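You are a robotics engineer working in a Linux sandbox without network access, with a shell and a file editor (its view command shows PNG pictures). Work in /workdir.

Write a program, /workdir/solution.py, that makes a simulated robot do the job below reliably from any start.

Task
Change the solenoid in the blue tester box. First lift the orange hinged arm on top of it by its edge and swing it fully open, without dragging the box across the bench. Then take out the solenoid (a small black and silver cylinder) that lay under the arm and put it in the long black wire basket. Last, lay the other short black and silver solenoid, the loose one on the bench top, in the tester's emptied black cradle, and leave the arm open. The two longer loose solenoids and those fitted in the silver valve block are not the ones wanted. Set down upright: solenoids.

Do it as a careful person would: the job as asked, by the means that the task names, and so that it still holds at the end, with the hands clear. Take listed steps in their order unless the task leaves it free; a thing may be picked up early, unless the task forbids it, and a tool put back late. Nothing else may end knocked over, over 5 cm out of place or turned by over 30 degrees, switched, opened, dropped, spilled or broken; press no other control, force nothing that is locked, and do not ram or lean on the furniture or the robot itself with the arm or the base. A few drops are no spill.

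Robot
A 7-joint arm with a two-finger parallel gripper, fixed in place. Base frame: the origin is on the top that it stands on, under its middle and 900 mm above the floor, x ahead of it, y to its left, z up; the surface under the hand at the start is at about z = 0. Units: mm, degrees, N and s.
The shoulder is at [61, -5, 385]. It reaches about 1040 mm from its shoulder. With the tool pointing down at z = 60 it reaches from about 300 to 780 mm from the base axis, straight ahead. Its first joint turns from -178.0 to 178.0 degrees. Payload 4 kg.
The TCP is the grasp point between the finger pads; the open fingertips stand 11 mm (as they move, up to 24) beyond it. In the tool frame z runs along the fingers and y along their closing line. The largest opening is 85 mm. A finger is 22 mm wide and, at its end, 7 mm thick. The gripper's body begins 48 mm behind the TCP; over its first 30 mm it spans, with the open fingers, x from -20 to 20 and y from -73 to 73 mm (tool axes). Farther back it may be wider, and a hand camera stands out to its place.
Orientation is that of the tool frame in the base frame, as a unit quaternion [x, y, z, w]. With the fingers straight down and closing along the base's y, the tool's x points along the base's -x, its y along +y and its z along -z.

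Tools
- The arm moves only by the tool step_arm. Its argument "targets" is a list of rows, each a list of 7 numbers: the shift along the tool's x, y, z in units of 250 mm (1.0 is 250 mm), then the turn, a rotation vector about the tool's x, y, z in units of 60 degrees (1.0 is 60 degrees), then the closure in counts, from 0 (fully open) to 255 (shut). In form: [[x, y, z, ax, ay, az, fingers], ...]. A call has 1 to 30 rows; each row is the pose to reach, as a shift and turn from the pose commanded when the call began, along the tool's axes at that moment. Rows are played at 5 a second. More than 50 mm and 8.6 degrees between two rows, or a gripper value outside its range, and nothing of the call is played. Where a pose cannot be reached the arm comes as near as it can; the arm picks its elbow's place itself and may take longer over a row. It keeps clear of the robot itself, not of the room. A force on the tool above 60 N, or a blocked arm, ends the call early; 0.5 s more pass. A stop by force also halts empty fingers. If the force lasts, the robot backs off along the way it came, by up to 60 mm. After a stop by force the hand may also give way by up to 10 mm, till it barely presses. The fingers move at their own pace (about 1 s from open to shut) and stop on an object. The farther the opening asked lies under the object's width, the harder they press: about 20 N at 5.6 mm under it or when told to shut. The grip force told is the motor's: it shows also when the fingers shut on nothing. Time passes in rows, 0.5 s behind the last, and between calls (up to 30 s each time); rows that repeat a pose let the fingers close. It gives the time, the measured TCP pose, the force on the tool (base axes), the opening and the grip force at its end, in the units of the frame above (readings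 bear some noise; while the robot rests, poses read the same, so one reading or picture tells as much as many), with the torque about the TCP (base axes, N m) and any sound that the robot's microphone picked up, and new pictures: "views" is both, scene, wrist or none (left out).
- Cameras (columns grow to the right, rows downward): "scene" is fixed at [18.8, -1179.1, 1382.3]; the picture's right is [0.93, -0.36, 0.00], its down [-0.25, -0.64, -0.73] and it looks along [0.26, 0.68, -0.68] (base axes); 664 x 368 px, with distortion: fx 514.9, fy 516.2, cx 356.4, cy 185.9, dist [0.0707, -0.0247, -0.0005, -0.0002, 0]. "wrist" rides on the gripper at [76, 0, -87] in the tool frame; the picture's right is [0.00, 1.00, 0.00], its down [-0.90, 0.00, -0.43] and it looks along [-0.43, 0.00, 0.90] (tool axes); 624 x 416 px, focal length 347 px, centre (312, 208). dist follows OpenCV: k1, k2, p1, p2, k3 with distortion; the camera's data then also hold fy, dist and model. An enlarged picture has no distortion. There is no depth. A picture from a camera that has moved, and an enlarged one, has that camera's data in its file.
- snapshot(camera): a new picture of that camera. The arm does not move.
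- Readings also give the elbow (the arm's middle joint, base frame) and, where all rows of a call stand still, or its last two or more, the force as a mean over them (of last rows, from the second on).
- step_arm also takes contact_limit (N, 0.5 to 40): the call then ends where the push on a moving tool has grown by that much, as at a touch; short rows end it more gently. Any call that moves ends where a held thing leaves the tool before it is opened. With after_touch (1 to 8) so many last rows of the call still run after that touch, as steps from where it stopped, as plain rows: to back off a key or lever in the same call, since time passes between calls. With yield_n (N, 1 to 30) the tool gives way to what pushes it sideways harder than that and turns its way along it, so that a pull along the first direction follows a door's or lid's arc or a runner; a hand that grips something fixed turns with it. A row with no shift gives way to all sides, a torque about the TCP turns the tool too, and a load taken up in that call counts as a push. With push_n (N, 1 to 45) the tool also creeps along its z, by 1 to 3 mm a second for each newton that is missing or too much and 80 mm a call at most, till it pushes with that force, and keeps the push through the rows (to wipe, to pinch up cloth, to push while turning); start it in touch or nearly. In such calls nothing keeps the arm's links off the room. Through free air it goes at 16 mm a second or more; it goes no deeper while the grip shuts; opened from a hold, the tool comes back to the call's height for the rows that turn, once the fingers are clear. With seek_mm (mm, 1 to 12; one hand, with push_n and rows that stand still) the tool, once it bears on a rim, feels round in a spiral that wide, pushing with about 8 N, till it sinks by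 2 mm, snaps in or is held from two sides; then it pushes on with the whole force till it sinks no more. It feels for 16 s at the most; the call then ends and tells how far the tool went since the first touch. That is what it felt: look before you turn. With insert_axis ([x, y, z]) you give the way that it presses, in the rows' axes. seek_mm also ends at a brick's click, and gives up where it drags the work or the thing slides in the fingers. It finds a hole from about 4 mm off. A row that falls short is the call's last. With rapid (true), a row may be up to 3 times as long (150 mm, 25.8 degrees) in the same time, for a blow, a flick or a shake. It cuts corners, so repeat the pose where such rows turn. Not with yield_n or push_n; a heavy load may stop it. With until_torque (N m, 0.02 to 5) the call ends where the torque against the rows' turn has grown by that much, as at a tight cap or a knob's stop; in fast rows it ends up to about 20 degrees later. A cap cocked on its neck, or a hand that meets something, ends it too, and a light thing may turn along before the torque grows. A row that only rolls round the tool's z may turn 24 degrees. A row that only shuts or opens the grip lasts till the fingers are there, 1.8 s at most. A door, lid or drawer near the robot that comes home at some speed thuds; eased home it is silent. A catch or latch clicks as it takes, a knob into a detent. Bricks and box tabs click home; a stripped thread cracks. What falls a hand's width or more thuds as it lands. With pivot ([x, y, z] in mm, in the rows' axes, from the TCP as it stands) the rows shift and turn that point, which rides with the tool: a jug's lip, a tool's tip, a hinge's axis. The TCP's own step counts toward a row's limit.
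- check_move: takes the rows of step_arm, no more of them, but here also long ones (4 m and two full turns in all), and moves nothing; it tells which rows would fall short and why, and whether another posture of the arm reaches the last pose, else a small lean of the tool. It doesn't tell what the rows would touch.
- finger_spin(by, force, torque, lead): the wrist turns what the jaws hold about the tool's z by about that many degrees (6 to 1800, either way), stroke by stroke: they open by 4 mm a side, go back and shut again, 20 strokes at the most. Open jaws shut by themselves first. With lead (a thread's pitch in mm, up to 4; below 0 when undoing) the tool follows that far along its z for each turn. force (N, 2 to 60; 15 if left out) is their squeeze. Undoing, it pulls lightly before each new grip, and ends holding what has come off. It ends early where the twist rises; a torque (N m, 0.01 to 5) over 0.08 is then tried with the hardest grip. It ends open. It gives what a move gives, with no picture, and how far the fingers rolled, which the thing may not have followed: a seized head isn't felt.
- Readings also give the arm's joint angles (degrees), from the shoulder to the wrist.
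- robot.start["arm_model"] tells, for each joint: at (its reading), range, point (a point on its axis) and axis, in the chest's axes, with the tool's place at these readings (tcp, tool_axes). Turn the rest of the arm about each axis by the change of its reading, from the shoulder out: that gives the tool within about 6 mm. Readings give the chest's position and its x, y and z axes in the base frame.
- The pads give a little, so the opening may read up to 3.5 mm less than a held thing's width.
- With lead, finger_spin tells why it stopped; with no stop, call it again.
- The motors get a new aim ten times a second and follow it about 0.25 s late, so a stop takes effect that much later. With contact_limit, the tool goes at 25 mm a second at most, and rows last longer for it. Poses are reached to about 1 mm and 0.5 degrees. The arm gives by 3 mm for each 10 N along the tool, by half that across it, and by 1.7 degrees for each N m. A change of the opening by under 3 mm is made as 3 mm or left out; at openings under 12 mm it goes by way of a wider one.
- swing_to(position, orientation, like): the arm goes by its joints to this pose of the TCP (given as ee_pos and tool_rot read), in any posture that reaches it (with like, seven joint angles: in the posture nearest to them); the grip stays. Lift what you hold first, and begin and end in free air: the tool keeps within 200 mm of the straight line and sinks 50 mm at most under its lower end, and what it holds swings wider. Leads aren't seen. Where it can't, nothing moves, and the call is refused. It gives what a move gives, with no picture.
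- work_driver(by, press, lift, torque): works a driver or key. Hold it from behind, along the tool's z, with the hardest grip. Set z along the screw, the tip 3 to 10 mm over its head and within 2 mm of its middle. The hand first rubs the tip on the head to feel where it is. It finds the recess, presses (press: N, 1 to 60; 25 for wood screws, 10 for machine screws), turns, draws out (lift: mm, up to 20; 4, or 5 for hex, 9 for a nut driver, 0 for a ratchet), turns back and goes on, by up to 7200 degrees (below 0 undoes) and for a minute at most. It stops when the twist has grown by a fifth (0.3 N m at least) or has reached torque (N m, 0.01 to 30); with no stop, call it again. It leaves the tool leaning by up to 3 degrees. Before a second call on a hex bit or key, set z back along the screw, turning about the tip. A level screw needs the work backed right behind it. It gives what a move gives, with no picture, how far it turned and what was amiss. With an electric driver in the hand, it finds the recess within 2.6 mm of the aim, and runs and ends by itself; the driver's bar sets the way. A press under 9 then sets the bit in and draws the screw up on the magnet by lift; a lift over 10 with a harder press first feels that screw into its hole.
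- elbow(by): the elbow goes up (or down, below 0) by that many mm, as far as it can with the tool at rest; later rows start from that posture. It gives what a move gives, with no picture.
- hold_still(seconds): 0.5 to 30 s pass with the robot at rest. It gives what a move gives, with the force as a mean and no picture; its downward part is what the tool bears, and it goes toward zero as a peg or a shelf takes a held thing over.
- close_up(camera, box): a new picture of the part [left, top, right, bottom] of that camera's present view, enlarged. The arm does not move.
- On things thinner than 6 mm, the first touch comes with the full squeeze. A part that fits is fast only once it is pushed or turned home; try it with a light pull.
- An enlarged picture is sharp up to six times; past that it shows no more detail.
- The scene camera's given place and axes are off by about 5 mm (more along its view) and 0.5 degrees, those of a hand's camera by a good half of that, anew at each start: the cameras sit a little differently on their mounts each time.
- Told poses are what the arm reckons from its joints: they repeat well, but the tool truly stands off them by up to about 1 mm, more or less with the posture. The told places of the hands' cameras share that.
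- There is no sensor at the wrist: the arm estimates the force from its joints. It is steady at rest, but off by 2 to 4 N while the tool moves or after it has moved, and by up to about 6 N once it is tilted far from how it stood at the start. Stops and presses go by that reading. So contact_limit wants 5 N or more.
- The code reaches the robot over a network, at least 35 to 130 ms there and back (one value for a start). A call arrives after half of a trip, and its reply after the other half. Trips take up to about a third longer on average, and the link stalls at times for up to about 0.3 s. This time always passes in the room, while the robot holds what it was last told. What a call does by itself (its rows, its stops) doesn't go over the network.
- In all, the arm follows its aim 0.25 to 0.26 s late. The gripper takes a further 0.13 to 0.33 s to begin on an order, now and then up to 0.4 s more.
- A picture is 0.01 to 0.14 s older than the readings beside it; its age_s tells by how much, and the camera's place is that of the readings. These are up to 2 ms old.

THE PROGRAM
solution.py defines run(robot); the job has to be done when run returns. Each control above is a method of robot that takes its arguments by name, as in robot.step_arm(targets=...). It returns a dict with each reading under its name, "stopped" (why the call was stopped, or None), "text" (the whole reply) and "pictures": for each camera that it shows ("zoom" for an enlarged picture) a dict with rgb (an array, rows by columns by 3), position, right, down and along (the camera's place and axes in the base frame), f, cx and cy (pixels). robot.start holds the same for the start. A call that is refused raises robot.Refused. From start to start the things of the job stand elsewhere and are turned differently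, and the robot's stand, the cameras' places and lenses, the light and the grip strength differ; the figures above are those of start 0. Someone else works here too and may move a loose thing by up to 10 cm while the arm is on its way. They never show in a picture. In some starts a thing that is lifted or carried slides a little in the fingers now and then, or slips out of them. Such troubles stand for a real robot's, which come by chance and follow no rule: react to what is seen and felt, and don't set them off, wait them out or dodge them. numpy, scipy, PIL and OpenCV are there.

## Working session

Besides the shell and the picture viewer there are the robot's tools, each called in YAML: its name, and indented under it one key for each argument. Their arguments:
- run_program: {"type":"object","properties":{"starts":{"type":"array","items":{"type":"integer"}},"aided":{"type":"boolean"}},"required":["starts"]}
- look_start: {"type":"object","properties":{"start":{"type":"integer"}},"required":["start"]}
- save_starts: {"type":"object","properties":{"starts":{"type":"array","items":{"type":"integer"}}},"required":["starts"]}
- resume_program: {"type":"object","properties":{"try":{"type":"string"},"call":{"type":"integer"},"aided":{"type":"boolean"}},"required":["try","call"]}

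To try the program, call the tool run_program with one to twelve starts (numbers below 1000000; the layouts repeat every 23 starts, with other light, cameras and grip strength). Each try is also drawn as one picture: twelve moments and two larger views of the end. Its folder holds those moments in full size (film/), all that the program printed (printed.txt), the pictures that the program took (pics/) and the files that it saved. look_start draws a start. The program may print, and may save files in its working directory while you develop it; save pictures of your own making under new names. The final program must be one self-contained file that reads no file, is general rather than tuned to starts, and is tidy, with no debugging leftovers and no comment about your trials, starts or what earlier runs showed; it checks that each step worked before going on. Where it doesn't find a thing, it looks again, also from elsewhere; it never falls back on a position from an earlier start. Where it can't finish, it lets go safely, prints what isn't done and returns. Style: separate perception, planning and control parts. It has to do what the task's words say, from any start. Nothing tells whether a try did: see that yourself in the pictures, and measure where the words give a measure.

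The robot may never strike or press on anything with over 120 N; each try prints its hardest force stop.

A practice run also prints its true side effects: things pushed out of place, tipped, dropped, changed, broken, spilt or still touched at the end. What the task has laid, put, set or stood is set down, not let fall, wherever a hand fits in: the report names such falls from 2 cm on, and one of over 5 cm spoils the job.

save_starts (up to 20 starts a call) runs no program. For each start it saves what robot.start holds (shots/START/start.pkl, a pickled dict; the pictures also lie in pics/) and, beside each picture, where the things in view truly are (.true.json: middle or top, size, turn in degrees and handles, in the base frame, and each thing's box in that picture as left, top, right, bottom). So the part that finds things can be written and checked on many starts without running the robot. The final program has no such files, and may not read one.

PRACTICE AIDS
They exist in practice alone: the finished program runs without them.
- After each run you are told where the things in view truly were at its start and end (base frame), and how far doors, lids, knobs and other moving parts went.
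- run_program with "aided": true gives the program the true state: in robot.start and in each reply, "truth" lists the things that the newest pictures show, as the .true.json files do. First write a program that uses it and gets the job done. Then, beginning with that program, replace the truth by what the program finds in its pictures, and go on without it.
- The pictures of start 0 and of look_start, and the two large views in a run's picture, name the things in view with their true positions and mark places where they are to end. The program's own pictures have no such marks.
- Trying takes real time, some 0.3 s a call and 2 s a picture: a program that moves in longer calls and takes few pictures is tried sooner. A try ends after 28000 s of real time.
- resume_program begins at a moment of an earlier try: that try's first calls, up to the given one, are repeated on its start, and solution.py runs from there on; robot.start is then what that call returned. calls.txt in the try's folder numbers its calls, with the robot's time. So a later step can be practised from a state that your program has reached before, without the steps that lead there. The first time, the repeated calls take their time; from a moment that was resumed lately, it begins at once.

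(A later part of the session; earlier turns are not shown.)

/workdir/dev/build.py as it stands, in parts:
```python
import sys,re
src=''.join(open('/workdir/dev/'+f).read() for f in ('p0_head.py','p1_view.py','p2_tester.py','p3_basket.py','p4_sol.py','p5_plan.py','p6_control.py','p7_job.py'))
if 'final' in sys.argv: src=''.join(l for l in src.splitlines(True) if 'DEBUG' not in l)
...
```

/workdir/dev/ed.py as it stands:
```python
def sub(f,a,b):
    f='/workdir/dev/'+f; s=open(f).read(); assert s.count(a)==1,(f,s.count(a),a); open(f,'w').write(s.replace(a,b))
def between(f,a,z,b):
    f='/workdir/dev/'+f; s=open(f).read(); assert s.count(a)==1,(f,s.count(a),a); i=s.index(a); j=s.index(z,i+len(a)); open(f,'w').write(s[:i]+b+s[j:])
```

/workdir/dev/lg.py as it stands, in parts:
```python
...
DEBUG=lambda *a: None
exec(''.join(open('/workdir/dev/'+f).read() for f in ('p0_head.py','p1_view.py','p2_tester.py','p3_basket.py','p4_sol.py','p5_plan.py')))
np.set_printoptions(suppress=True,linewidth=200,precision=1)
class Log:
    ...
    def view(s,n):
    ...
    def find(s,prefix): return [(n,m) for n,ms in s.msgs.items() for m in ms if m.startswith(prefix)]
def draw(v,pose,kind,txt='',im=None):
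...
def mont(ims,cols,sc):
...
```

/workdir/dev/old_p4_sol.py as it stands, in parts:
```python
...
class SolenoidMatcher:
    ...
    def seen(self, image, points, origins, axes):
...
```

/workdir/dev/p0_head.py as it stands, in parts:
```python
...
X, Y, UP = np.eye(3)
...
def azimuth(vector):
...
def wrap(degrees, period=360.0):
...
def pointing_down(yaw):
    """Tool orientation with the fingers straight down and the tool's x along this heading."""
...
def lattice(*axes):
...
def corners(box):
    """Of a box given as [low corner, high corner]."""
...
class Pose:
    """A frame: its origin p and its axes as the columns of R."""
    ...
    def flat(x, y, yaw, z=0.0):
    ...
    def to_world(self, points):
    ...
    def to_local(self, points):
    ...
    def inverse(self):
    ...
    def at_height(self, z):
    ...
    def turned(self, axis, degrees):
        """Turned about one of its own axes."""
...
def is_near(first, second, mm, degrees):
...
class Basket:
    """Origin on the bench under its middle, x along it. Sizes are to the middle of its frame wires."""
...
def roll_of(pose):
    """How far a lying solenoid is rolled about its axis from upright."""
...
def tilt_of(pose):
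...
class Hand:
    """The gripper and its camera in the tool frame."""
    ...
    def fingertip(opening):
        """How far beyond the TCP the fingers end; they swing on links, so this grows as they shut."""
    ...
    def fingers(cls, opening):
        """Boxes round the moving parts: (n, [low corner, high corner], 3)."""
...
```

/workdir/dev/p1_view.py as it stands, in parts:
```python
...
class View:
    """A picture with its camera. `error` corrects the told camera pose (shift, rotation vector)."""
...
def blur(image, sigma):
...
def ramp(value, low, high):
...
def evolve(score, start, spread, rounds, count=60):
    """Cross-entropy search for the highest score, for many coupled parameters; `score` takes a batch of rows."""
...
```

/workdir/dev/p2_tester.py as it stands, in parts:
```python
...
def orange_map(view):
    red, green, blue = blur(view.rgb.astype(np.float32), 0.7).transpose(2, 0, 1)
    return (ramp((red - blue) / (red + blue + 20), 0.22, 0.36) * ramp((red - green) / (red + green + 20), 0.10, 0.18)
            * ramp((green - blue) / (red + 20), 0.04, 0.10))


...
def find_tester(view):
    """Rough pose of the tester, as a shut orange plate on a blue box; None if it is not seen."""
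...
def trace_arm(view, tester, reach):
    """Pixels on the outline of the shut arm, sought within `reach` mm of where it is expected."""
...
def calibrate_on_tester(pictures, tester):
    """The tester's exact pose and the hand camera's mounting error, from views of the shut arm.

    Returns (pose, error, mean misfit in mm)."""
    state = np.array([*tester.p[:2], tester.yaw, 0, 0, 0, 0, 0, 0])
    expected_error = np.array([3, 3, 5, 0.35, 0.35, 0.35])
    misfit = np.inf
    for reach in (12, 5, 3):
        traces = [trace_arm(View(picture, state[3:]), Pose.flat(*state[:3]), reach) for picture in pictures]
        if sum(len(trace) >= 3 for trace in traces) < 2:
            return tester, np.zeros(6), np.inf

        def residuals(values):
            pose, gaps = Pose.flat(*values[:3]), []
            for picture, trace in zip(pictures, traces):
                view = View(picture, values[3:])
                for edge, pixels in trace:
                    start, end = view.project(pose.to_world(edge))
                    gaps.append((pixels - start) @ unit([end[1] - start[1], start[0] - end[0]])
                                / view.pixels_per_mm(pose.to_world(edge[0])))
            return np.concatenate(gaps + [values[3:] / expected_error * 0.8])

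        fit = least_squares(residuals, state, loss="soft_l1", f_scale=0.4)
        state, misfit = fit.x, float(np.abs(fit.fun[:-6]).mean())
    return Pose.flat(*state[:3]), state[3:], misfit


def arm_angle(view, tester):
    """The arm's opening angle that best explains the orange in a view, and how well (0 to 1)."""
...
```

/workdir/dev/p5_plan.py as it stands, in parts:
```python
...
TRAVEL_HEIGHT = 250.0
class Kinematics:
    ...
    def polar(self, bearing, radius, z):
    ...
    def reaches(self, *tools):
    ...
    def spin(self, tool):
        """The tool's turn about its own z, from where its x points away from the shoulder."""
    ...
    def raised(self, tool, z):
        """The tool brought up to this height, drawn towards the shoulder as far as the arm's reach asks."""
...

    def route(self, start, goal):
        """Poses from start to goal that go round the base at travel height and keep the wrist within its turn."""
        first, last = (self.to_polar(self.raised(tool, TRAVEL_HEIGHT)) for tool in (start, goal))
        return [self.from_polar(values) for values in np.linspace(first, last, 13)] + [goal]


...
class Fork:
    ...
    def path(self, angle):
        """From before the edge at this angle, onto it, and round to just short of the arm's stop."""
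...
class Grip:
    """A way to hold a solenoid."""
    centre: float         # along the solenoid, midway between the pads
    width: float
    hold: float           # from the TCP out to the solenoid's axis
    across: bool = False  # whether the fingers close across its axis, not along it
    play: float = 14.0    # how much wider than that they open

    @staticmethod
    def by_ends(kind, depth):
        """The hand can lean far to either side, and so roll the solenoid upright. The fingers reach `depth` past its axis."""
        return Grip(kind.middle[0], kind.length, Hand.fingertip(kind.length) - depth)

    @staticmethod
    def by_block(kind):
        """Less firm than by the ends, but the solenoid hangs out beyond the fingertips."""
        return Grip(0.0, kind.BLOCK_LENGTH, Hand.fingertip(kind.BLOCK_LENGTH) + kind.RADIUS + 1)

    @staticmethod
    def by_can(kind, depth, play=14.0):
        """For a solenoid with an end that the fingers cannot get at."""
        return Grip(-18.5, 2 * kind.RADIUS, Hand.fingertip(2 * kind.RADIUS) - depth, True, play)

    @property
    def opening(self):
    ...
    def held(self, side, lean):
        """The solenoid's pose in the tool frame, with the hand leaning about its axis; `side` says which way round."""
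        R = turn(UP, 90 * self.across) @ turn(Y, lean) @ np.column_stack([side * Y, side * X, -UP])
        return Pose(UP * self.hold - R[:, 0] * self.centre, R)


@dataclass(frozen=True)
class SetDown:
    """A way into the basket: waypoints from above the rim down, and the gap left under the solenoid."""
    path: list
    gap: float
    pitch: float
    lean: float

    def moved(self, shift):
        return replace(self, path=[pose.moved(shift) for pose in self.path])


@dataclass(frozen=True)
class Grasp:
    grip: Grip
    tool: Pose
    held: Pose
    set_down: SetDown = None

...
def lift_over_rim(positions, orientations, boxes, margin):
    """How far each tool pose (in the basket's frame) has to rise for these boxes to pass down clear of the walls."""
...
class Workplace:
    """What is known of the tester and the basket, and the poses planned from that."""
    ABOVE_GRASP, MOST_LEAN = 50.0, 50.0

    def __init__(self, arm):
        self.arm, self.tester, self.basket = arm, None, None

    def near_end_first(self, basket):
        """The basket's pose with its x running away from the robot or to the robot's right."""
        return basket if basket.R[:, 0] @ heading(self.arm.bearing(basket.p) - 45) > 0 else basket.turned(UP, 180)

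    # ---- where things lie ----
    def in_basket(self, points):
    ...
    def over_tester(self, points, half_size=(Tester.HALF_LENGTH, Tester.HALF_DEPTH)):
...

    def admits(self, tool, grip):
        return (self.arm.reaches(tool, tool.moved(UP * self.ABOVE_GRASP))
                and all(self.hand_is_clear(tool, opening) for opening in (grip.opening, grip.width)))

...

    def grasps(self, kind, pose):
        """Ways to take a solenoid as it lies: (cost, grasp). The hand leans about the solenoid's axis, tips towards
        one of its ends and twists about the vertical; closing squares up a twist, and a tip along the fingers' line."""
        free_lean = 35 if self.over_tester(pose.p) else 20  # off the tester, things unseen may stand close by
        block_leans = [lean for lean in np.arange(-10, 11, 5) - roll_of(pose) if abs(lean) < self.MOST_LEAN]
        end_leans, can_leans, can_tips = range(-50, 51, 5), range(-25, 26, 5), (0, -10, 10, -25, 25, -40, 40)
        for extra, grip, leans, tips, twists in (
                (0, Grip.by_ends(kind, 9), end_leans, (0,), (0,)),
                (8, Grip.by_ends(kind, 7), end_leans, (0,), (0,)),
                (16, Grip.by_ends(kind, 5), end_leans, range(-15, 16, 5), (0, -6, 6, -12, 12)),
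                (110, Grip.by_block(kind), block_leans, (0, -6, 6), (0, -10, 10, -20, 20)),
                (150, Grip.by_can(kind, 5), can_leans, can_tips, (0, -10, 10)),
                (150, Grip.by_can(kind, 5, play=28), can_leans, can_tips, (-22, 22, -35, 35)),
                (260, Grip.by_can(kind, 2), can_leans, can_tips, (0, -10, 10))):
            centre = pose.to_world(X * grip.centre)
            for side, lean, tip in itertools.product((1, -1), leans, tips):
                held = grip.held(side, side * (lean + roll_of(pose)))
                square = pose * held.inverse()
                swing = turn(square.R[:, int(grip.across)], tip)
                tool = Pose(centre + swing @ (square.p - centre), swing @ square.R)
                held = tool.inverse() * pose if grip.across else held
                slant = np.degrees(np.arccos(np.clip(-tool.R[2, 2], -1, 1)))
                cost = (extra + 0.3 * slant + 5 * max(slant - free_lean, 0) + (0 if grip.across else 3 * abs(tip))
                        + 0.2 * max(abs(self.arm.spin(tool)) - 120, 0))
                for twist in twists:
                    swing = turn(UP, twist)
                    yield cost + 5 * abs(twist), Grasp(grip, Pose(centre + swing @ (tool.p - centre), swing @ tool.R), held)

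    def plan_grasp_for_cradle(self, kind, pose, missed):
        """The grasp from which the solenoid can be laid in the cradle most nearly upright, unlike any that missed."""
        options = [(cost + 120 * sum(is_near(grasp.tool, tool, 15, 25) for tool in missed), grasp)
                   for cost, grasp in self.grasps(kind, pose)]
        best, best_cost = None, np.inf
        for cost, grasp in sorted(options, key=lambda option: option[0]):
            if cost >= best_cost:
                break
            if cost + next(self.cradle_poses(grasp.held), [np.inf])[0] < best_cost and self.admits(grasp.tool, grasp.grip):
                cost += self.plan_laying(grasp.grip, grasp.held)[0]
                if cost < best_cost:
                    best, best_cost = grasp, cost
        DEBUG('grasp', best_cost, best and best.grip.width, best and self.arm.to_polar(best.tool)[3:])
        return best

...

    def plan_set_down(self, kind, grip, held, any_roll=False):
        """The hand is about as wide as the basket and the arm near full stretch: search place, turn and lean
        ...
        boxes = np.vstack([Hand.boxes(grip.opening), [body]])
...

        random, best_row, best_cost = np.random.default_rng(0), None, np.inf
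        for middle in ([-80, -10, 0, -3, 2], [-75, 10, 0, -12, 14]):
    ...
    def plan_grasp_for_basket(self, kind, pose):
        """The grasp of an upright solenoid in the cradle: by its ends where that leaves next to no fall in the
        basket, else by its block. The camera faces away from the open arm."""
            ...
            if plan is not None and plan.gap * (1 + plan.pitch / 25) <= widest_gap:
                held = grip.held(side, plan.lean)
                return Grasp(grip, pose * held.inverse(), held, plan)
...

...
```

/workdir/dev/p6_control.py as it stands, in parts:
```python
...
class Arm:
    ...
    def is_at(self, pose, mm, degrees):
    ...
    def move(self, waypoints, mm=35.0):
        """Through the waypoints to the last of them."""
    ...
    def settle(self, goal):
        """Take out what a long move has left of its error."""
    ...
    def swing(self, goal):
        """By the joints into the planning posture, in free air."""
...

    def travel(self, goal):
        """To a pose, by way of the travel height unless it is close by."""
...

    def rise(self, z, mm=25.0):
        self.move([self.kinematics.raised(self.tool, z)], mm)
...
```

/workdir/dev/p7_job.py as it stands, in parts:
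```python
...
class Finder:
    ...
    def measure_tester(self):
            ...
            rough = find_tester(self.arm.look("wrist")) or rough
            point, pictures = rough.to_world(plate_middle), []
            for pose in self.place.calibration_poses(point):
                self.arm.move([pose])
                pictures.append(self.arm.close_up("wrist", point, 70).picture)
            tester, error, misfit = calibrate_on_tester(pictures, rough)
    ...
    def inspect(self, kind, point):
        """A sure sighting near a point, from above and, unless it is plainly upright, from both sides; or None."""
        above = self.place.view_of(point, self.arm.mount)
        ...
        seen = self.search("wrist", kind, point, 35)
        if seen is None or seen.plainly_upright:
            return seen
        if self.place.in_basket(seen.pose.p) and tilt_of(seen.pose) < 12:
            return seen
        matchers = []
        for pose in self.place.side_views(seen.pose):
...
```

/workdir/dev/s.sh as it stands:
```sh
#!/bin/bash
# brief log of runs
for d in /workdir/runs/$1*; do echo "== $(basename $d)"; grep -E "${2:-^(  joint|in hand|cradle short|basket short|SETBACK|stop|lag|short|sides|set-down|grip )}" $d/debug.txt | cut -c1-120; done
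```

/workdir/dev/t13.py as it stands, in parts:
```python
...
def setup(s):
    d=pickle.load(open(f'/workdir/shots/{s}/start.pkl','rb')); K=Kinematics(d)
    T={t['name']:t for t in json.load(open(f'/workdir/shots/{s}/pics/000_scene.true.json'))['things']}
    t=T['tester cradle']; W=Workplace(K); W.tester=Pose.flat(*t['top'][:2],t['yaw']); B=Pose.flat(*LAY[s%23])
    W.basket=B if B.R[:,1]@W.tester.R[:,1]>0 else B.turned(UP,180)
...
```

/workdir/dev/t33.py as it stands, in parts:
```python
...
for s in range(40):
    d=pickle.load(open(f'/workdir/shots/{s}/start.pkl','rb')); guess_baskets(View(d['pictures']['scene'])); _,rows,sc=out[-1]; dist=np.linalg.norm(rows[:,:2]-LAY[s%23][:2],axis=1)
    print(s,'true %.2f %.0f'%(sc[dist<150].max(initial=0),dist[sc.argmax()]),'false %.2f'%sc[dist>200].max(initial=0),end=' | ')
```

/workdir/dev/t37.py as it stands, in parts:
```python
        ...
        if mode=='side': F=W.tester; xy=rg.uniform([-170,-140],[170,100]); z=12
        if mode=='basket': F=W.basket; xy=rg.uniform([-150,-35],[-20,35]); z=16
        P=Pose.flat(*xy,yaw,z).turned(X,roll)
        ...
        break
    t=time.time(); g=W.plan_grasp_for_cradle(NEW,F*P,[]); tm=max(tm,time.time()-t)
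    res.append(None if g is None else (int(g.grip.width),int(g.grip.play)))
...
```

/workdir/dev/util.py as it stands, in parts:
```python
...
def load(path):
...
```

```bash
cd /workdir/dev; cat > t39.py <<'E'
from lg import *
import lg,os
def mk(a,b,c,d):
    def orange_map(view):
        red, green, blue = blur(view.rgb.astype(np.float32), 0.7).transpose(2, 0, 1)
        return (ramp((red - blue) / (red + blue + 20), a, b) * ramp((red - green) / (red + green + 20), c, d)
            * ramp((green - blue) / (red + 20), 0.04, 0.10))
    return orange_map
Ls=[Log(os.path.basename(r)) for r in sorted(glob.glob('/workdir/runs/01[5-7]_*'))]
for th in ((.22,.36,.10,.18),(.16,.26,.07,.12),(.13,.22,.05,.10)):
    lg.orange_map=mk(*th); print(th)
    out=[]
    for L in Ls:
        r=[]
        for n,m in L.find('arm ')[:3]:
            a,o=arm_angle(L.view(n),L.tester); r.append(f'{a:.0f}/{o*100:.0f}')
        ns=[n for n,c in L.calls.items() if c['name']=='close_up'][:3]
        t,e,mis=calibrate_on_tester([L.view(n).picture for n in ns],L.tester)
        out.append(L.name[9:]+': '+' '.join(r)+f' {e[2]:.1f} {mis:.2f}')
    print(' | '.join(out))
    errs=[]
    for s in range(40):
        d=pickle.load(open(f'/workdir/shots/{s}/start.pkl','rb')); T={t['name']:t for t in json.load(open(f'/workdir/shots/{s}/pics/000_scene.true.json'))['things']}
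        p=find_tester(View(d['pictures']['scene'])); errs.append(-1 if p is None else round(np.linalg.norm(p.p[:2]-T['tester cradle']['top'][:2])))
    print(errs)
E
export OMP_NUM_THREADS=1 OPENBLAS_NUM_THREADS=1; python t39.py
```

```text
(0.22, 0.36, 0.1, 0.18)
0: 3/95 2/89 109/83 -3.0 0.11 | 10: 3/95 2/88 109/87 -9.1 0.09 | 3: 3/95 3/87 109/88 -5.8 0.04 | 7: 3/95 2/88 108/87 -3.2 0.04 | 1: -1/92 1/88 109/75 -6.6 0.10 | 13: 2/95 2/89 109/83 0.1 0.06 | 2: 0/95 2/88 108/84 -1.8 0.06 | 4: -2/95 2/89 109/84 1.2 0.06 | 7: 2/95 2/87 109/84 -3.2 0.04 | 8: 0/93 2/89 109/80 -1.0 0.11 | 0: -2/93 1/88 109/81 -3.0 0.11 | 10: 1/94 2/88 108/85 -9.1 0.09 | 11: 1/94 2/89 109/82 -2.7 0.04 | 14: 1/94 3/88 109/83 -1.9 0.05 | 16: 0/94 2/89 109/86 -2.4 0.03 | 18: -1/93 1/89 105/82 7.2 0.11 | 19: 1/94 3/89 109/83 2.6 0.04 | 6: -1/94 2/89 76/57 0.0 inf
[28, 5, 5, 14, 8, 11, 9, 31, 5, 8, 16, 21, 4, 1, -1, 18, 12, 9, 8, 18, 30, 4, 7, 20, 14, 11, 22, 12, 26, 21, 7, 14, 35, 9, 31, 10, 13, 20, 16, 27]
(0.16, 0.26, 0.07, 0.12)
0: 2/94 2/88 108/86 -3.0 0.08 | 10: 3/94 2/87 108/91 -9.1 0.05 | 3: 3/94 3/86 108/91 -5.8 0.04 | 7: 3/94 2/88 107/89 -3.2 0.04 | 1: -1/94 1/89 109/86 -6.5 0.09 | 13: 2/95 2/87 109/84 0.1 0.06 | 2: 1/95 2/87 108/86 -1.8 0.06 | 4: -2/95 2/88 109/85 1.2 0.06 | 7: 2/95 2/87 109/88 -3.2 0.04 | 8: 0/94 2/88 109/84 -1.1 0.10 | 0: -2/94 2/88 108/85 -2.9 0.07 | 10: 1/95 2/88 108/91 -9.1 0.04 | 11: 1/95 2/89 109/86 -2.6 0.04 | 14: 1/95 3/85 108/86 -1.9 0.05 | 16: 0/95 2/89 109/91 -2.4 0.03 | 18: -1/94 1/89 105/88 7.1 0.06 | 19: 1/94 3/89 109/86 2.6 0.03 | 6: 0/94 2/88 108/79 0.0 inf
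[29, 5, 6, 16, 9, 11, 10, 31, 5, 8, 14, 21, 5, 1, -1, 18, 12, 4, 8, 20, 30, 4, 8, 19, 13, 11, 24, 11, 26, 20, 8, 15, 35, 9, 31, 9, 14, 23, 16, 28]
(0.13, 0.22, 0.05, 0.1)
0: 2/94 2/88 105/87 -3.0 0.07 | 10: 3/94 2/87 108/92 -9.1 0.04 | 3: 3/94 3/86 104/90 -5.8 0.04 | 7: 3/93 2/87 107/90 -3.2 0.04 | 1: -1/95 1/89 109/87 -6.5 0.07 | 13: 2/94 3/80 106/85 0.1 0.06 | 2: 1/95 2/87 106/90 -1.8 0.06 | 4: -2/93 2/81 106/84 1.2 0.06 | 7: 2/95 2/87 107/89 -3.2 0.04 | 8: 0/94 2/87 109/86 -1.1 0.08 | 0: -2/94 2/88 108/87 -2.9 0.07 | 10: 1/95 2/88 108/93 -9.1 0.04 | 11: 1/95 2/88 109/87 -2.6 0.04 | 14: 1/93 3/72 107/87 -1.9 0.05 | 16: 0/94 2/88 109/93 -2.4 0.03 | 18: -1/94 2/89 105/89 7.1 0.06 | 19: 1/94 3/88 109/87 2.6 0.04 | 6: 0/94 2/88 107/80 0.0 inf
[29, 5, 6, 17, 9, 11, 9, 31, 4, 7, 16, 21, 4, 4, -1, 18, 12, 3, 8, 20, 31, 5, 8, 19, 13, 11, 23, 11, 26, 20, 8, 14, 34, 8, 31, 10, -1, 22, 16, 29]
```

```bash
cd /workdir/dev; python - <<'E'
from ed import *
sub('p2_tester.py','0.22, 0.36) * ramp((red - green) / (red + green + 20), 0.10, 0.18)','0.16, 0.26) * ramp((red - green) / (red + green + 20), 0.07, 0.12)')
from lg import *
L=Log('017_start6'); ns=[n for n,c in L.calls.items() if c['name']=='close_up'][:3]; print(ns)
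ims=[]
for n in ns:
    v=View(L.view(n).picture); im=draw(v,None,None,str(n))
    for reach,col in ((12,(0,255,0)),(3,(255,0,0))):
        vv=v if reach==12 else L.view(n); tr=trace_arm(vv,L.tester,reach); print(n,reach,[len(p) for e,p in tr])
        for e,px in tr:
            for q in px: cv2.circle(im,tuple(q.round().astype(int)),2,col,-1)
    ims.append(im)
mont(ims,3,0.7)
E
```

```text
[5, 7, 9]
5 12 [14, 14, 14, 14]
5 3 [14, 14, 14, 14]
7 12 [14, 14, 14, 14]
7 3 [14, 14, 14, 14]
9 12 [14, 9, 14, 11]
9 3 [14, 9, 14, 8]
```

View /workdir/m.png

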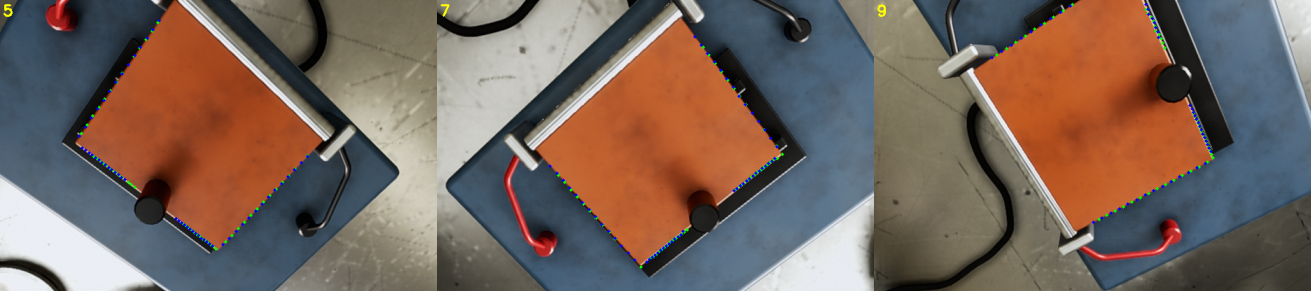

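```bash
cd /workdir/dev; python - <<'E'
from lg import *
import lg
L=Log('017_start6'); ps=[L.view(n).picture for n in (5,7,9)]
ls=lg.least_squares
def spy(*a,**k):
    r=ls(*a,**k); print(r.x,r.nfev,r.status,np.abs(r.fun).mean()); return r
lg.least_squares=spy
ta=lg.trace_arm
def spy2(*a):
    r=ta(*a); print(a[2],[len(p) for e,p in r]); return r
lg.trace_arm=spy2
print(calibrate_on_tester(ps,L.tester))
E
```

```text
12 [14, 14, 14, 14]
12 [14, 14, 14, 14]
12 [14, 9, 14, 11]
[512.7  21.  -44.7 152.6 116.9 218.5  -5.7   5.3  -0.1] 35 3 0.7976678779293742
5 []
5 []
5 []
(Pose(p=array([543.8,  21.1,   0. ]), R=array([[ 0.7,  0.7,  0. ],
       [-0.7,  0.7,  0. ],
       [ 0. ,  0. ,  1. ]])), array([0., 0., 0., 0., 0., 0.]), inf)
```

```bash
cd /workdir/dev; python - <<'E'
from ed import *
sub('p2_tester.py','''        def residuals(values):
            pose, gaps = Pose.flat(*values[:3]), []
''','''        def residuals(change):
            values, gaps = state + change, []
            pose = Pose.flat(*values[:3])
''')
sub('p2_tester.py','''        fit = least_squares(residuals, state, loss="soft_l1", f_scale=0.4)
        state, misfit = fit.x, float''','''        fit = least_squares(residuals, np.zeros(9), loss="soft_l1", f_scale=0.4)
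        state, misfit = state + fit.x, float''')
from lg import *
import os
rg=np.random.default_rng(0)
for r in sorted(glob.glob('/workdir/runs/01[6-7]_*')):
    L=Log(os.path.basename(r)); ps=[L.view(n).picture for n,c in L.calls.items() if c['name']=='close_up' and n<30][:3]
    o=[]
    for k in range(5):
        t,e,m=calibrate_on_tester(ps,Pose.flat(*(L.tester.p[:2]+rg.normal(0,3.5,2)*(k>0)),L.tester.yaw+rg.normal(0,1.5)*(k>0))); o.append(f'{np.linalg.norm(t.p-L.tester.p):.1f}/{e[2]:.1f}/{m:.2f}')
    print(L.name,*o)
E
```

```text
016_start1 0.2/-6.5/0.09 0.2/-6.5/0.09 0.2/-6.5/0.10 0.2/-6.5/0.10 0.2/-6.5/0.10
016_start13 0.1/0.1/0.06 0.1/0.1/0.06 0.1/0.1/0.06 0.1/0.1/0.06 0.1/0.1/0.06
016_start2 0.0/-1.8/0.06 0.0/-1.8/0.06 0.0/-1.8/0.06 0.0/-1.8/0.06 0.0/-1.8/0.06
016_start4 0.0/1.2/0.06 0.0/1.2/0.06 0.0/1.2/0.06 0.0/1.2/0.06 0.0/1.2/0.06
016_start7 0.0/-3.2/0.04 0.0/-3.2/0.04 0.0/-3.2/0.04 0.0/-3.2/0.04 0.0/-3.2/0.04
016_start8 0.2/-1.1/0.10 0.2/-1.1/0.11 0.2/-1.1/0.11 0.2/-1.1/0.11 0.2/-1.1/0.10
017_start0 0.1/-2.9/0.07 0.2/-2.9/0.07 0.2/-2.9/0.07 0.2/-2.9/0.07 0.2/-2.9/0.07
017_start10 0.1/-9.1/0.04 0.1/-9.1/0.05 0.1/-9.1/0.04 0.1/-9.1/0.05 0.1/-9.1/0.04
017_start11 0.0/-2.6/0.04 0.0/-2.6/0.04 0.0/-2.6/0.04 0.0/-2.6/0.04 0.0/-2.6/0.04
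017_start14 0.0/-1.9/0.05 0.0/-1.9/0.05 0.0/-1.8/0.05 0.0/-1.9/0.05 0.0/-1.8/0.05
017_start16 0.0/-2.4/0.03 0.1/-2.4/0.03 0.0/-2.4/0.03 0.0/-2.4/0.03 0.0/-2.4/0.03
017_start18 0.4/7.1/0.06 0.4/7.1/0.07 0.4/7.1/0.07 0.4/7.1/0.06 0.4/7.1/0.06
017_start19 0.0/2.6/0.03 0.0/2.6/0.03 0.0/2.6/0.03 0.0/2.6/0.04 0.0/2.6/0.03
017_start6 0.2/6.6/0.13 0.2/6.6/0.13 0.2/6.6/0.14 0.2/6.6/0.13 0.2/6.6/0.13
```

```bash
cd /workdir; dev/s.sh 017 '^(in hand|stop|grip )' | grep -v "^grip 5[0-9]" | cut -c1-100 | awk '/^==/{printf "\n%s",$2; next} /^in hand/{printf " H%s %s %s %s %s %s",$3,$4,$5,$6,$7,$8; next} /^stop/{printf " DROP@%s %s %s",$(NF-2),$(NF-1),$NF; next} {printf " G%s",$2}'; echo; dev/s.sh 017_start18 '^(   truth|stop|grip)' | head -12
```

```text
017_start0 H[1.0 2.7 -5.7] [0.4 -3.0 -2.6] H[0.2 -0.1 -0.4] [-1.0 -0.1 -0.8] H[-0.4 -0.4 -3.4] [0.4 0.8 -1.0] DROP@[0.1 -1.2 -0.5
017_start10 DROP@[-1.2 1.3 -2.2] DROP@[0.5 1.7 -2.6] H[1.1 -0.3 3.9] [-17.5 3.3 0.9] DROP@[1.7 0.2 -3.2] H[0.4 2.0 1.5] [5.5 -0.6 0.7] H[0.3 3.2 -1.6] [-3.0 -0.0 0.8] DROP@[-1.0 1.3 -2.2] H[0.7 1.3 -1.3] [-1.0 -0.2 0.5]
017_start11 G9.90 H[0.1 0.9 -0.3] [1.3 0.7 0.0] H[-0.6 1.6 -1.3] [1.2 0.0 0.1] H[-0.1 1.5 -2.0] [0.4 -3.4 -1.8]
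017_start14 G10.0 H[1.0 -1.8 -3.8] [-6.0 0.0 -2.4] H[0.4 0.1 -0.2] [0.0 0.2 -0.3] H[0.9 2.7 -2.6] [-0.2 0.3 0.5]
017_start16 G9.90 H[-0.7 -0.6 -3.1] [0.8 -1.2 -1.8] H[-0.2 1.2 -1.9] [-0.8 -3.8 -2.0]
017_start18 G10.1 H[-1.2 1.1 -1.2] [-0.7 0.9 0.3] DROP@[0.5 -0.2 1.4 H[0.8 -1.6 -4.7] [1.1 -0.1 0.3]
017_start19 G9.90 H[0.4 1.5 -1.7] [-0.9 1.4 0.2] H[-0.3 0.1 -1.6] [-1.2 -1.4 -0.6]
017_start6 G10.0 H[1.4 2.3 -1.2] [-0.2 1.0 0.2] H[1.0 2.3 -0.4] [-0.5 0.9 -0.5] H[-0.1 -0.3 0.1] [1.4 0.1 -0.5]
== 017_start18
   truth spare [550.0 15.0 94.0] -45.0 tilt 0 [79.0 110.0]
   truth lock- [298.0 -355.0 16.0] -119.0 tilt 0 [0.0 31.0]
grip 10.1 24.2
   truth spare [550.0 16.0 144.0] -45.0 tilt 1 [129.0 160.0]
   truth spare [883.0 -59.0 178.0] -38.0 tilt 12 [157.0 199.0]
   truth spare [885.0 -62.0 178.0] -39.0 tilt 12 [158.0 199.0]
   truth spare [902.0 -74.0 86.0] -38.0 tilt 13 [66.0 107.0]
   truth spare [902.0 -73.0 25.0] -38.0 tilt 13 [5.0 46.0]
   truth spare [900.0 -72.0 19.0] -39.0 tilt 0 [4.0 35.0]
grip 53.9 22.6
   truth lock- [296.0 -355.0 65.0] -119.0 tilt 0 [50.0 81.0]
```

```bash
cd /workdir/dev; python - <<'E'
from ed import *
sub('p5_plan.py','''    @staticmethod
    def by_block(kind):
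        """Less firm than by the ends, but the solenoid hangs out beyond the fingertips."""''','''    @staticmethod
    def by_shoulders(kind):
        """By the can's two faces, above the nozzle: less firm, but the solenoid hangs out beyond the fingertips."""
        width = kind.FRONT - kind.back
        return Grip(kind.FRONT - width / 2, width, Hand.fingertip(width) + kind.NOZZLE_RADIUS + 1)

    @staticmethod
    def by_block(kind):
        """An upright solenoid hangs out farther still like this."""''')
between('p5_plan.py','    def grasps(self, kind, pose):','    def plan_grasp_for_cradle','''    def grasps(self, kind, pose):
        """Ways to take a solenoid as it lies: (cost, grasp)."""
        free_lean = 35 if self.over_tester(pose.p) else 20  # off the tester, things unseen may stand close by
        leans, can_leans, can_tips = range(-50, 51, 5), range(-25, 26, 5), (0, -10, 10, -25, 25, -40, 40)
        for (extra, grip, *angles), side in itertools.product((
                (0, Grip.by_ends(kind, 9), [0], [0], leans),
                (8, Grip.by_ends(kind, 7), [0], [0], leans),
                (16, Grip.by_ends(kind, 5), range(-12, 13, 6), range(-10, 16, 5), leans),
                (110, Grip.by_shoulders(kind), range(-12, 13, 6), range(0, 16, 5), leans),
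                (150, Grip.by_can(kind, 5), (0, -10, 10), can_tips, can_leans),
                (150, Grip.by_can(kind, 5, play=28), (-22, 22, -35, 35), can_tips, can_leans),
                (260, Grip.by_can(kind, 2), (0, -10, 10), can_tips, can_leans)), (1, -1)):
            rows = lattice(*angles, [0])
            for row, tool in zip(rows, map(Pose, *grip.tools(pose, side, rows))):
                slant = np.degrees(np.arccos(np.clip(-tool.R[2, 2], -1, 1)))
                yield (extra + grip.misfit(row) + 0.3 * slant + 5 * max(slant - free_lean, 0)
                       + 0.2 * max(abs(self.arm.spin(tool)) - 120, 0)), Grasp(grip, tool, grip.held_after(pose, side, row))

    def grasps_in_basket(self, kind, pose):
        """The hand only just fits into the basket, so here each way to take a solenoid is searched for."""
        for (extra, grip, lowest, highest), side in itertools.product((
                (0, Grip.by_ends(kind, 3), (-14, -8, -40, -6), (14, 22, 40, 6)),
                (40, Grip.by_shoulders(kind), (-16, -1, -40, -6), (16, 22, 40, 6)),
                (80, Grip.by_can(kind, 3, play=36), (-45, -40, -40, -6), (45, 40, 40, 8))), (1, -1)):

            def score(rows):
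                p, R = grip.tools(self.basket.inverse() * pose, side, rows)
                excess = np.maximum.reduce([self.lowest_in_basket(grip, p, R, Hand.boxes(grip.opening)) - p[:, 2],
                                            self.overreach(p, R), (lowest - rows).max(1), (rows - highest).max(1)])
                return -grip.misfit(rows.T) - 60 * np.maximum(excess, 0)

            for start in (-15, 15):
                row, value = evolve(score, (0, 5, start, 0), np.subtract(highest, lowest) / 4, 14, 120)
                if value > -grip.misfit(row) - 30:
                    tool = Pose(*(values[0] for values in grip.tools(pose, side, row[None])))
                    yield extra - value, Grasp(grip, tool, grip.held_after(pose, side, row))

''')
sub('p5_plan.py','''        options = [(cost + 120 * sum(is_near(grasp.tool, tool, 15, 25) for tool in missed), grasp)
                   for cost, grasp in self.grasps(kind, pose)]''','''        options = [(cost + 120 * sum(is_near(grasp.tool, tool, 15, 25) for tool in missed), grasp)
                   for cost, grasp in (self.grasps_in_basket if self.in_basket(pose.p) else self.grasps)(kind, pose)]''')
sub('p5_plan.py','''        return Pose(UP * self.hold - R[:, 0] * self.centre, R)

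''','''        return Pose(UP * self.hold - R[:, 0] * self.centre, R)

    def tools(self, pose, side, rows):
        """Origins and axes of the tool on a lying solenoid, for rows of [twist about the vertical, tip towards
        the nozzle, lean about the axis, offset along the pads]. A finger on the nozzle's side keeps its depth."""
        level, square = pose.turned(X, -roll_of(pose)), self.held(side, 0).inverse()
        pivot = X * (self.centre + (0 if self.across else self.width / 2))
        swings = Rotation.from_euler("ZYX", rows[:, :3] * [1, -1, 1], degrees=True).as_matrix()
        arms = square.p - pivot + rows[:, 3:] * (X if self.across else Y)
        return level.to_world(pivot + np.einsum("nij,nj->ni", swings, arms)), level.R @ swings @ square.R

    def misfit(self, row):
        """A cost for pads that do not close squarely on the solenoid."""
        return 4 * np.abs(row[0]) + (0.2 if self.across else 2.5) * np.abs(row[1]) + 3 * np.abs(row[3])

    def held_after(self, pose, side, row):
        """The solenoid's pose in the tool frame once the pads have squared it up."""
        p, R = self.tools(pose, side, np.array([row * [0, self.across, 1, 1]]))
        return Pose(p[0], R[0]).inverse() * pose

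''')
between('p5_plan.py','    def plan_set_down(self, kind, grip, held, any_roll=False):','        random, best_row','''    def lowest_in_basket(self, grip, positions, orientations, boxes):
        """For tool poses in the basket's frame: the lowest height with the fingers off the floor and the boxes off the walls."""
        pads = np.vstack([corners(box) for width in (grip.width, grip.opening) for box in Hand.fingers(width)[[0, 1, 4, 5]]])
        return np.maximum(Basket.FLOOR + 1.5 - (orientations[:, 2] @ pads.T).min(1),
                          positions[:, 2] + lift_over_rim(positions, orientations, boxes, 3.0))

    def overreach(self, positions, orientations):
        """For tool poses in the basket's frame: how far the arm's stretch or the wrist's turn would be exceeded."""
        wrists = positions - self.arm.hand * orientations[:, :, 2] - self.basket.to_local(self.arm.shoulder)
        spins = wrap(azimuth(orientations[:, :, 0].T) - azimuth(wrists.T))
        return np.maximum(np.linalg.norm(wrists, axis=1) - self.arm.stretch + 1, (np.abs(spins) - 164) / 5)

    def plan_set_down(self, kind, grip, held, any_roll=False):
        """The hand is about as wide as the basket and the arm near full stretch: search place, turn and lean
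        for the least fall. With any_roll the grasp is still to be chosen, and will make up for the lean."""
        entry_shift, entry_height, half_way = -20 * X, Basket.RIM + 35, 80.0
        axis = held.to_world([[kind.back, 0, 0], [kind.FRONT, 0, 0]])
        body = np.array([axis.min(0) - [13, 0, 12], axis.max(0) + [13, 0, 12]])
        boxes = np.vstack([Hand.boxes(grip.opening), [body]])

        def judge(rows):
            R = Rotation.from_euler("ZYX", rows[:, 2:], degrees=True).as_matrix() @ pointing_down(-90)
            p = np.column_stack([rows[:, :2], np.zeros(len(rows))]) - R[:, :, 2] * grip.hold
            rise, solenoid_up = R[:, 2], R[:, 2] @ held.R
            resting = Basket.FLOOR - (rise @ axis.T).min(1) + kind.RADIUS * np.sqrt(1 - solenoid_up[:, 0] ** 2)
            p[:, 2] = np.maximum(resting, self.lowest_in_basket(grip, p, R, boxes))
            gap, pitch = p[:, 2] - resting, np.abs(rows[:, 3])
            roll = 0 if any_roll else np.abs(np.degrees(np.arctan2(solenoid_up[:, 1], solenoid_up[:, 2])))
            entry = p + entry_shift + UP * (entry_height - resting - gap + grip.hold)[:, None]
            overreach = np.max([self.overreach(place, R) for place in (p, p + UP * half_way, entry)], 0)
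            cost = (gap * (1 + pitch / 15) + 0.35 * pitch + 0.08 * np.abs(rows[:, 4]) + 0.05 * np.abs(rows[:, 2])
                    + 0.3 * roll + 2 * np.maximum(roll - 3, 0) + 5 * np.maximum(overreach, 0)
                    + 10 * np.maximum(np.abs(rows[:, 1]) - 28, 0))
            return cost, gap, p, R, entry

''')
between('p5_plan.py','''        """The grasp of an upright solenoid in the cradle: by its ends''','''                held = grip.held(side, plan.lean)''','''        """The firmest grasp of an upright solenoid in the cradle that leaves no more than a short fall in the basket.
        The camera faces away from the open arm."""
        side = 1 if (pose.R[:, 0] @ self.tester.R[:, 0]) < 0 else -1
        for grip, longest_fall in ((Grip.by_ends(kind, 8), 7), (Grip.by_ends(kind, 5), 14), (Grip.by_ends(kind, 3), 18),
                                   (Grip.by_block(kind), 35)):
            plan = self.plan_set_down(kind, grip, grip.held(side, 0), any_roll=True)
            if plan is not None and plan.gap + plan.pitch / 3 <= longest_fall:
''')
sub('p5_plan.py','''    def admits(self, tool, grip):
        return (self.arm.reaches(tool, tool.moved(UP * self.ABOVE_GRASP))
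''','''    def above(self, tool):
        """Where the hand waits before it goes down to this pose."""
        return self.arm.raised(tool, Basket.RIM + 55) if self.in_basket(tool.p) else tool.moved(UP * 50)

    def admits(self, tool, grip):
        return (self.arm.reaches(tool, self.above(tool))
''')
sub('p5_plan.py','    ABOVE_GRASP, MOST_LEAN = 50.0, 50.0\n','    MOST_LEAN = 50.0\n')
s=open('p7_job.py').read()
import re
s=re.sub(r'((?:self\.grasp\.|grasp\.)?tool)\.moved\(UP \* Workplace\.ABOVE_GRASP\)',r'self.place.above(\1)',s); open('p7_job.py','w').write(s)
sub('p7_job.py','''        if seen is None or seen.plainly_upright:
            return seen
        if self.place.in_basket(seen.pose.p) and tilt_of(seen.pose) < 12:
            return seen
''','''        if seen is None or seen.plainly_upright or self.place.in_basket(seen.pose.p):
            return seen
''')
sub('p7_job.py','''"""A sure sighting near a point, from above and, unless it is plainly upright, from both sides; or None."""''','''"""A sighting near a point, from above and, if it may be rolled and can be seen so, from both sides; or None."""''')
# posture
between('p6_control.py','    def travel(self, goal):','    def rise(','''    def unwind(self):
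        """Back into the planning posture; high and close to the base, where the hand has room to swing out."""
        self.rise(TRAVEL_HEIGHT)
        home = self.kinematics.home(self.tool)
        with contextlib.suppress(FellShort):
            self.move([Pose(home.p, self.tool.R)])
        self.swing(home)

    def travel(self, goal):
        """To a pose, by way of the travel height unless it is close by."""
        if self.is_at(goal, 1.0, 0.5):
            return
        if self.is_at(goal.at_height(self.tool.p[2]), 25, 20):
            self.move([goal])
        else:
            if self.reading["joint angles"][5] < 0:
                self.unwind()
            try:
                self.move(self.kinematics.route(self.tool, goal))
            except FellShort:
                self.unwind()
                self.move(self.kinematics.route(self.tool, goal))
        self.settle(goal)

''')
sub('p5_plan.py','''    def route(self, start, goal):''','''    def home(self, tool):
        bearing = self.bearing(tool.p)
        return Pose(self.polar(bearing, 380, 400), pointing_down(bearing))

    def route(self, start, goal):''')
E
grep -n "place.above\|ABOVE" p*.py | cut -c1-150; sed -i 's/xy=rg.uniform(\[-150,-35\],\[-20,35\]); z=16/xy=rg.uniform([-150,-35],[-40,35]); z=16.5; yaw=rg.normal(0,25)/; s/W.plan_grasp_for_cradle(NEW,F\*P/W.plan_grasp_for_cradle(OLD,F*P/' t37.py
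export OMP_NUM_THREADS=1 OPENBLAS_NUM_THREADS=1; (python t37.py top 100 > o1.txt &  python t37.py basket 40 > o2.txt; wait); tail -1 o1.txt; cat o2.txt | tr '\n' ';'
```

```text
p7_job.py:315:        self.arm.travel(self.place.above(grasp.tool))
p7_job.py:317:        above = self.place.above(self.grasp.tool)
p7_job.py:355:            self.arm.travel(self.place.above(tool))
p7_job.py:360:                self.arm.move([self.place.above(tool)], 15)
p7_job.py:363:        self.let_go(self.place.above(tool))
p7_job.py:409:            above = self.place.above(self.grasp.tool)
Counter({(51, 14): 73, (35, 14): 15, (24, 14): 6, None: 5, (24, 28): 1}) 86 max 2.2
10 [-46. -13.  16.] 11 -77 (35, 14);11 [-90. -33.  16.] 1 -20 None;19 [-117.   -3.   16.] 1 62 None;12 [-121.   18.   16.] -7 -64 None;11 [-70.   3.  16.] -11 100 (35, 14);11 [-93. -27.  16.] -28 102 None;10 [-146.    2.   16.] -41 90 None;17 [-56.   7.  16.] -2 31 None;7 [-67. -25.  16.] 15 2 (35, 14);19 [-129.   21.   16.] -13 62 None;11 [-54.  -2.  16.] -8 78 (35, 14);1 [-71.  23.  16.] 5 31 (35, 14);10 [-53.  11.  16.] 19 71 (35, 14);4 [-115.   13.   16.] 22 -27 None;12 [-104.  -28.   16.] -3 -51 None;9 [-78.  -5.  16.] 22 49 None;7 [-90. -21.  16.] -38 -34 None;14 [-142.  -17.   16.] -5 -53 None;3 [-104.   12.   16.] -26 -27 None;16 [-70.  -9.  16.] 15 73 (35, 14);13 [-119.  -13.   16.] -13 -64 None;8 [-65.  20.  16.] -4 102 None;16 [-95. -30.  16.] -27 41 None;13 [-94.  20.  16.] -11 -79 None;20 [-44.  -7.  16.] -15 -76 (35, 14);17 [-69. -22.  16.] -10 -81 None;21 [-43.   9.  16.] 22 -24 (35, 14);5 [-106.   31.   16.] 17 -41 None;0 [-79.  -8.  16.] 3 -30 (35, 14);22 [-127.   28.   16.] 4 -12 None;18 [-57.   7.  16.] -19 -51 None;6 [-136.  -19.   16.] 28 -5 None;3 [-55.  16.  16.] -27 23 None;8 [-92.   8.  16.] -6 59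 None;21 [-71. -16.  16.] -3 -77 (35, 14);4 [-129.    3.   16.] -29 -70 None;22 [-76.  24.  16.] 11 64 (35, 14);22 [-110.  -28.   16.] -28 -82 None;0 [-139.   17.   16.] -15 -46 None;5 [-103.   13.   16.] -8 -101 None;Counter({None: 28, (35, 14): 12}) 89 max 2.9;
```

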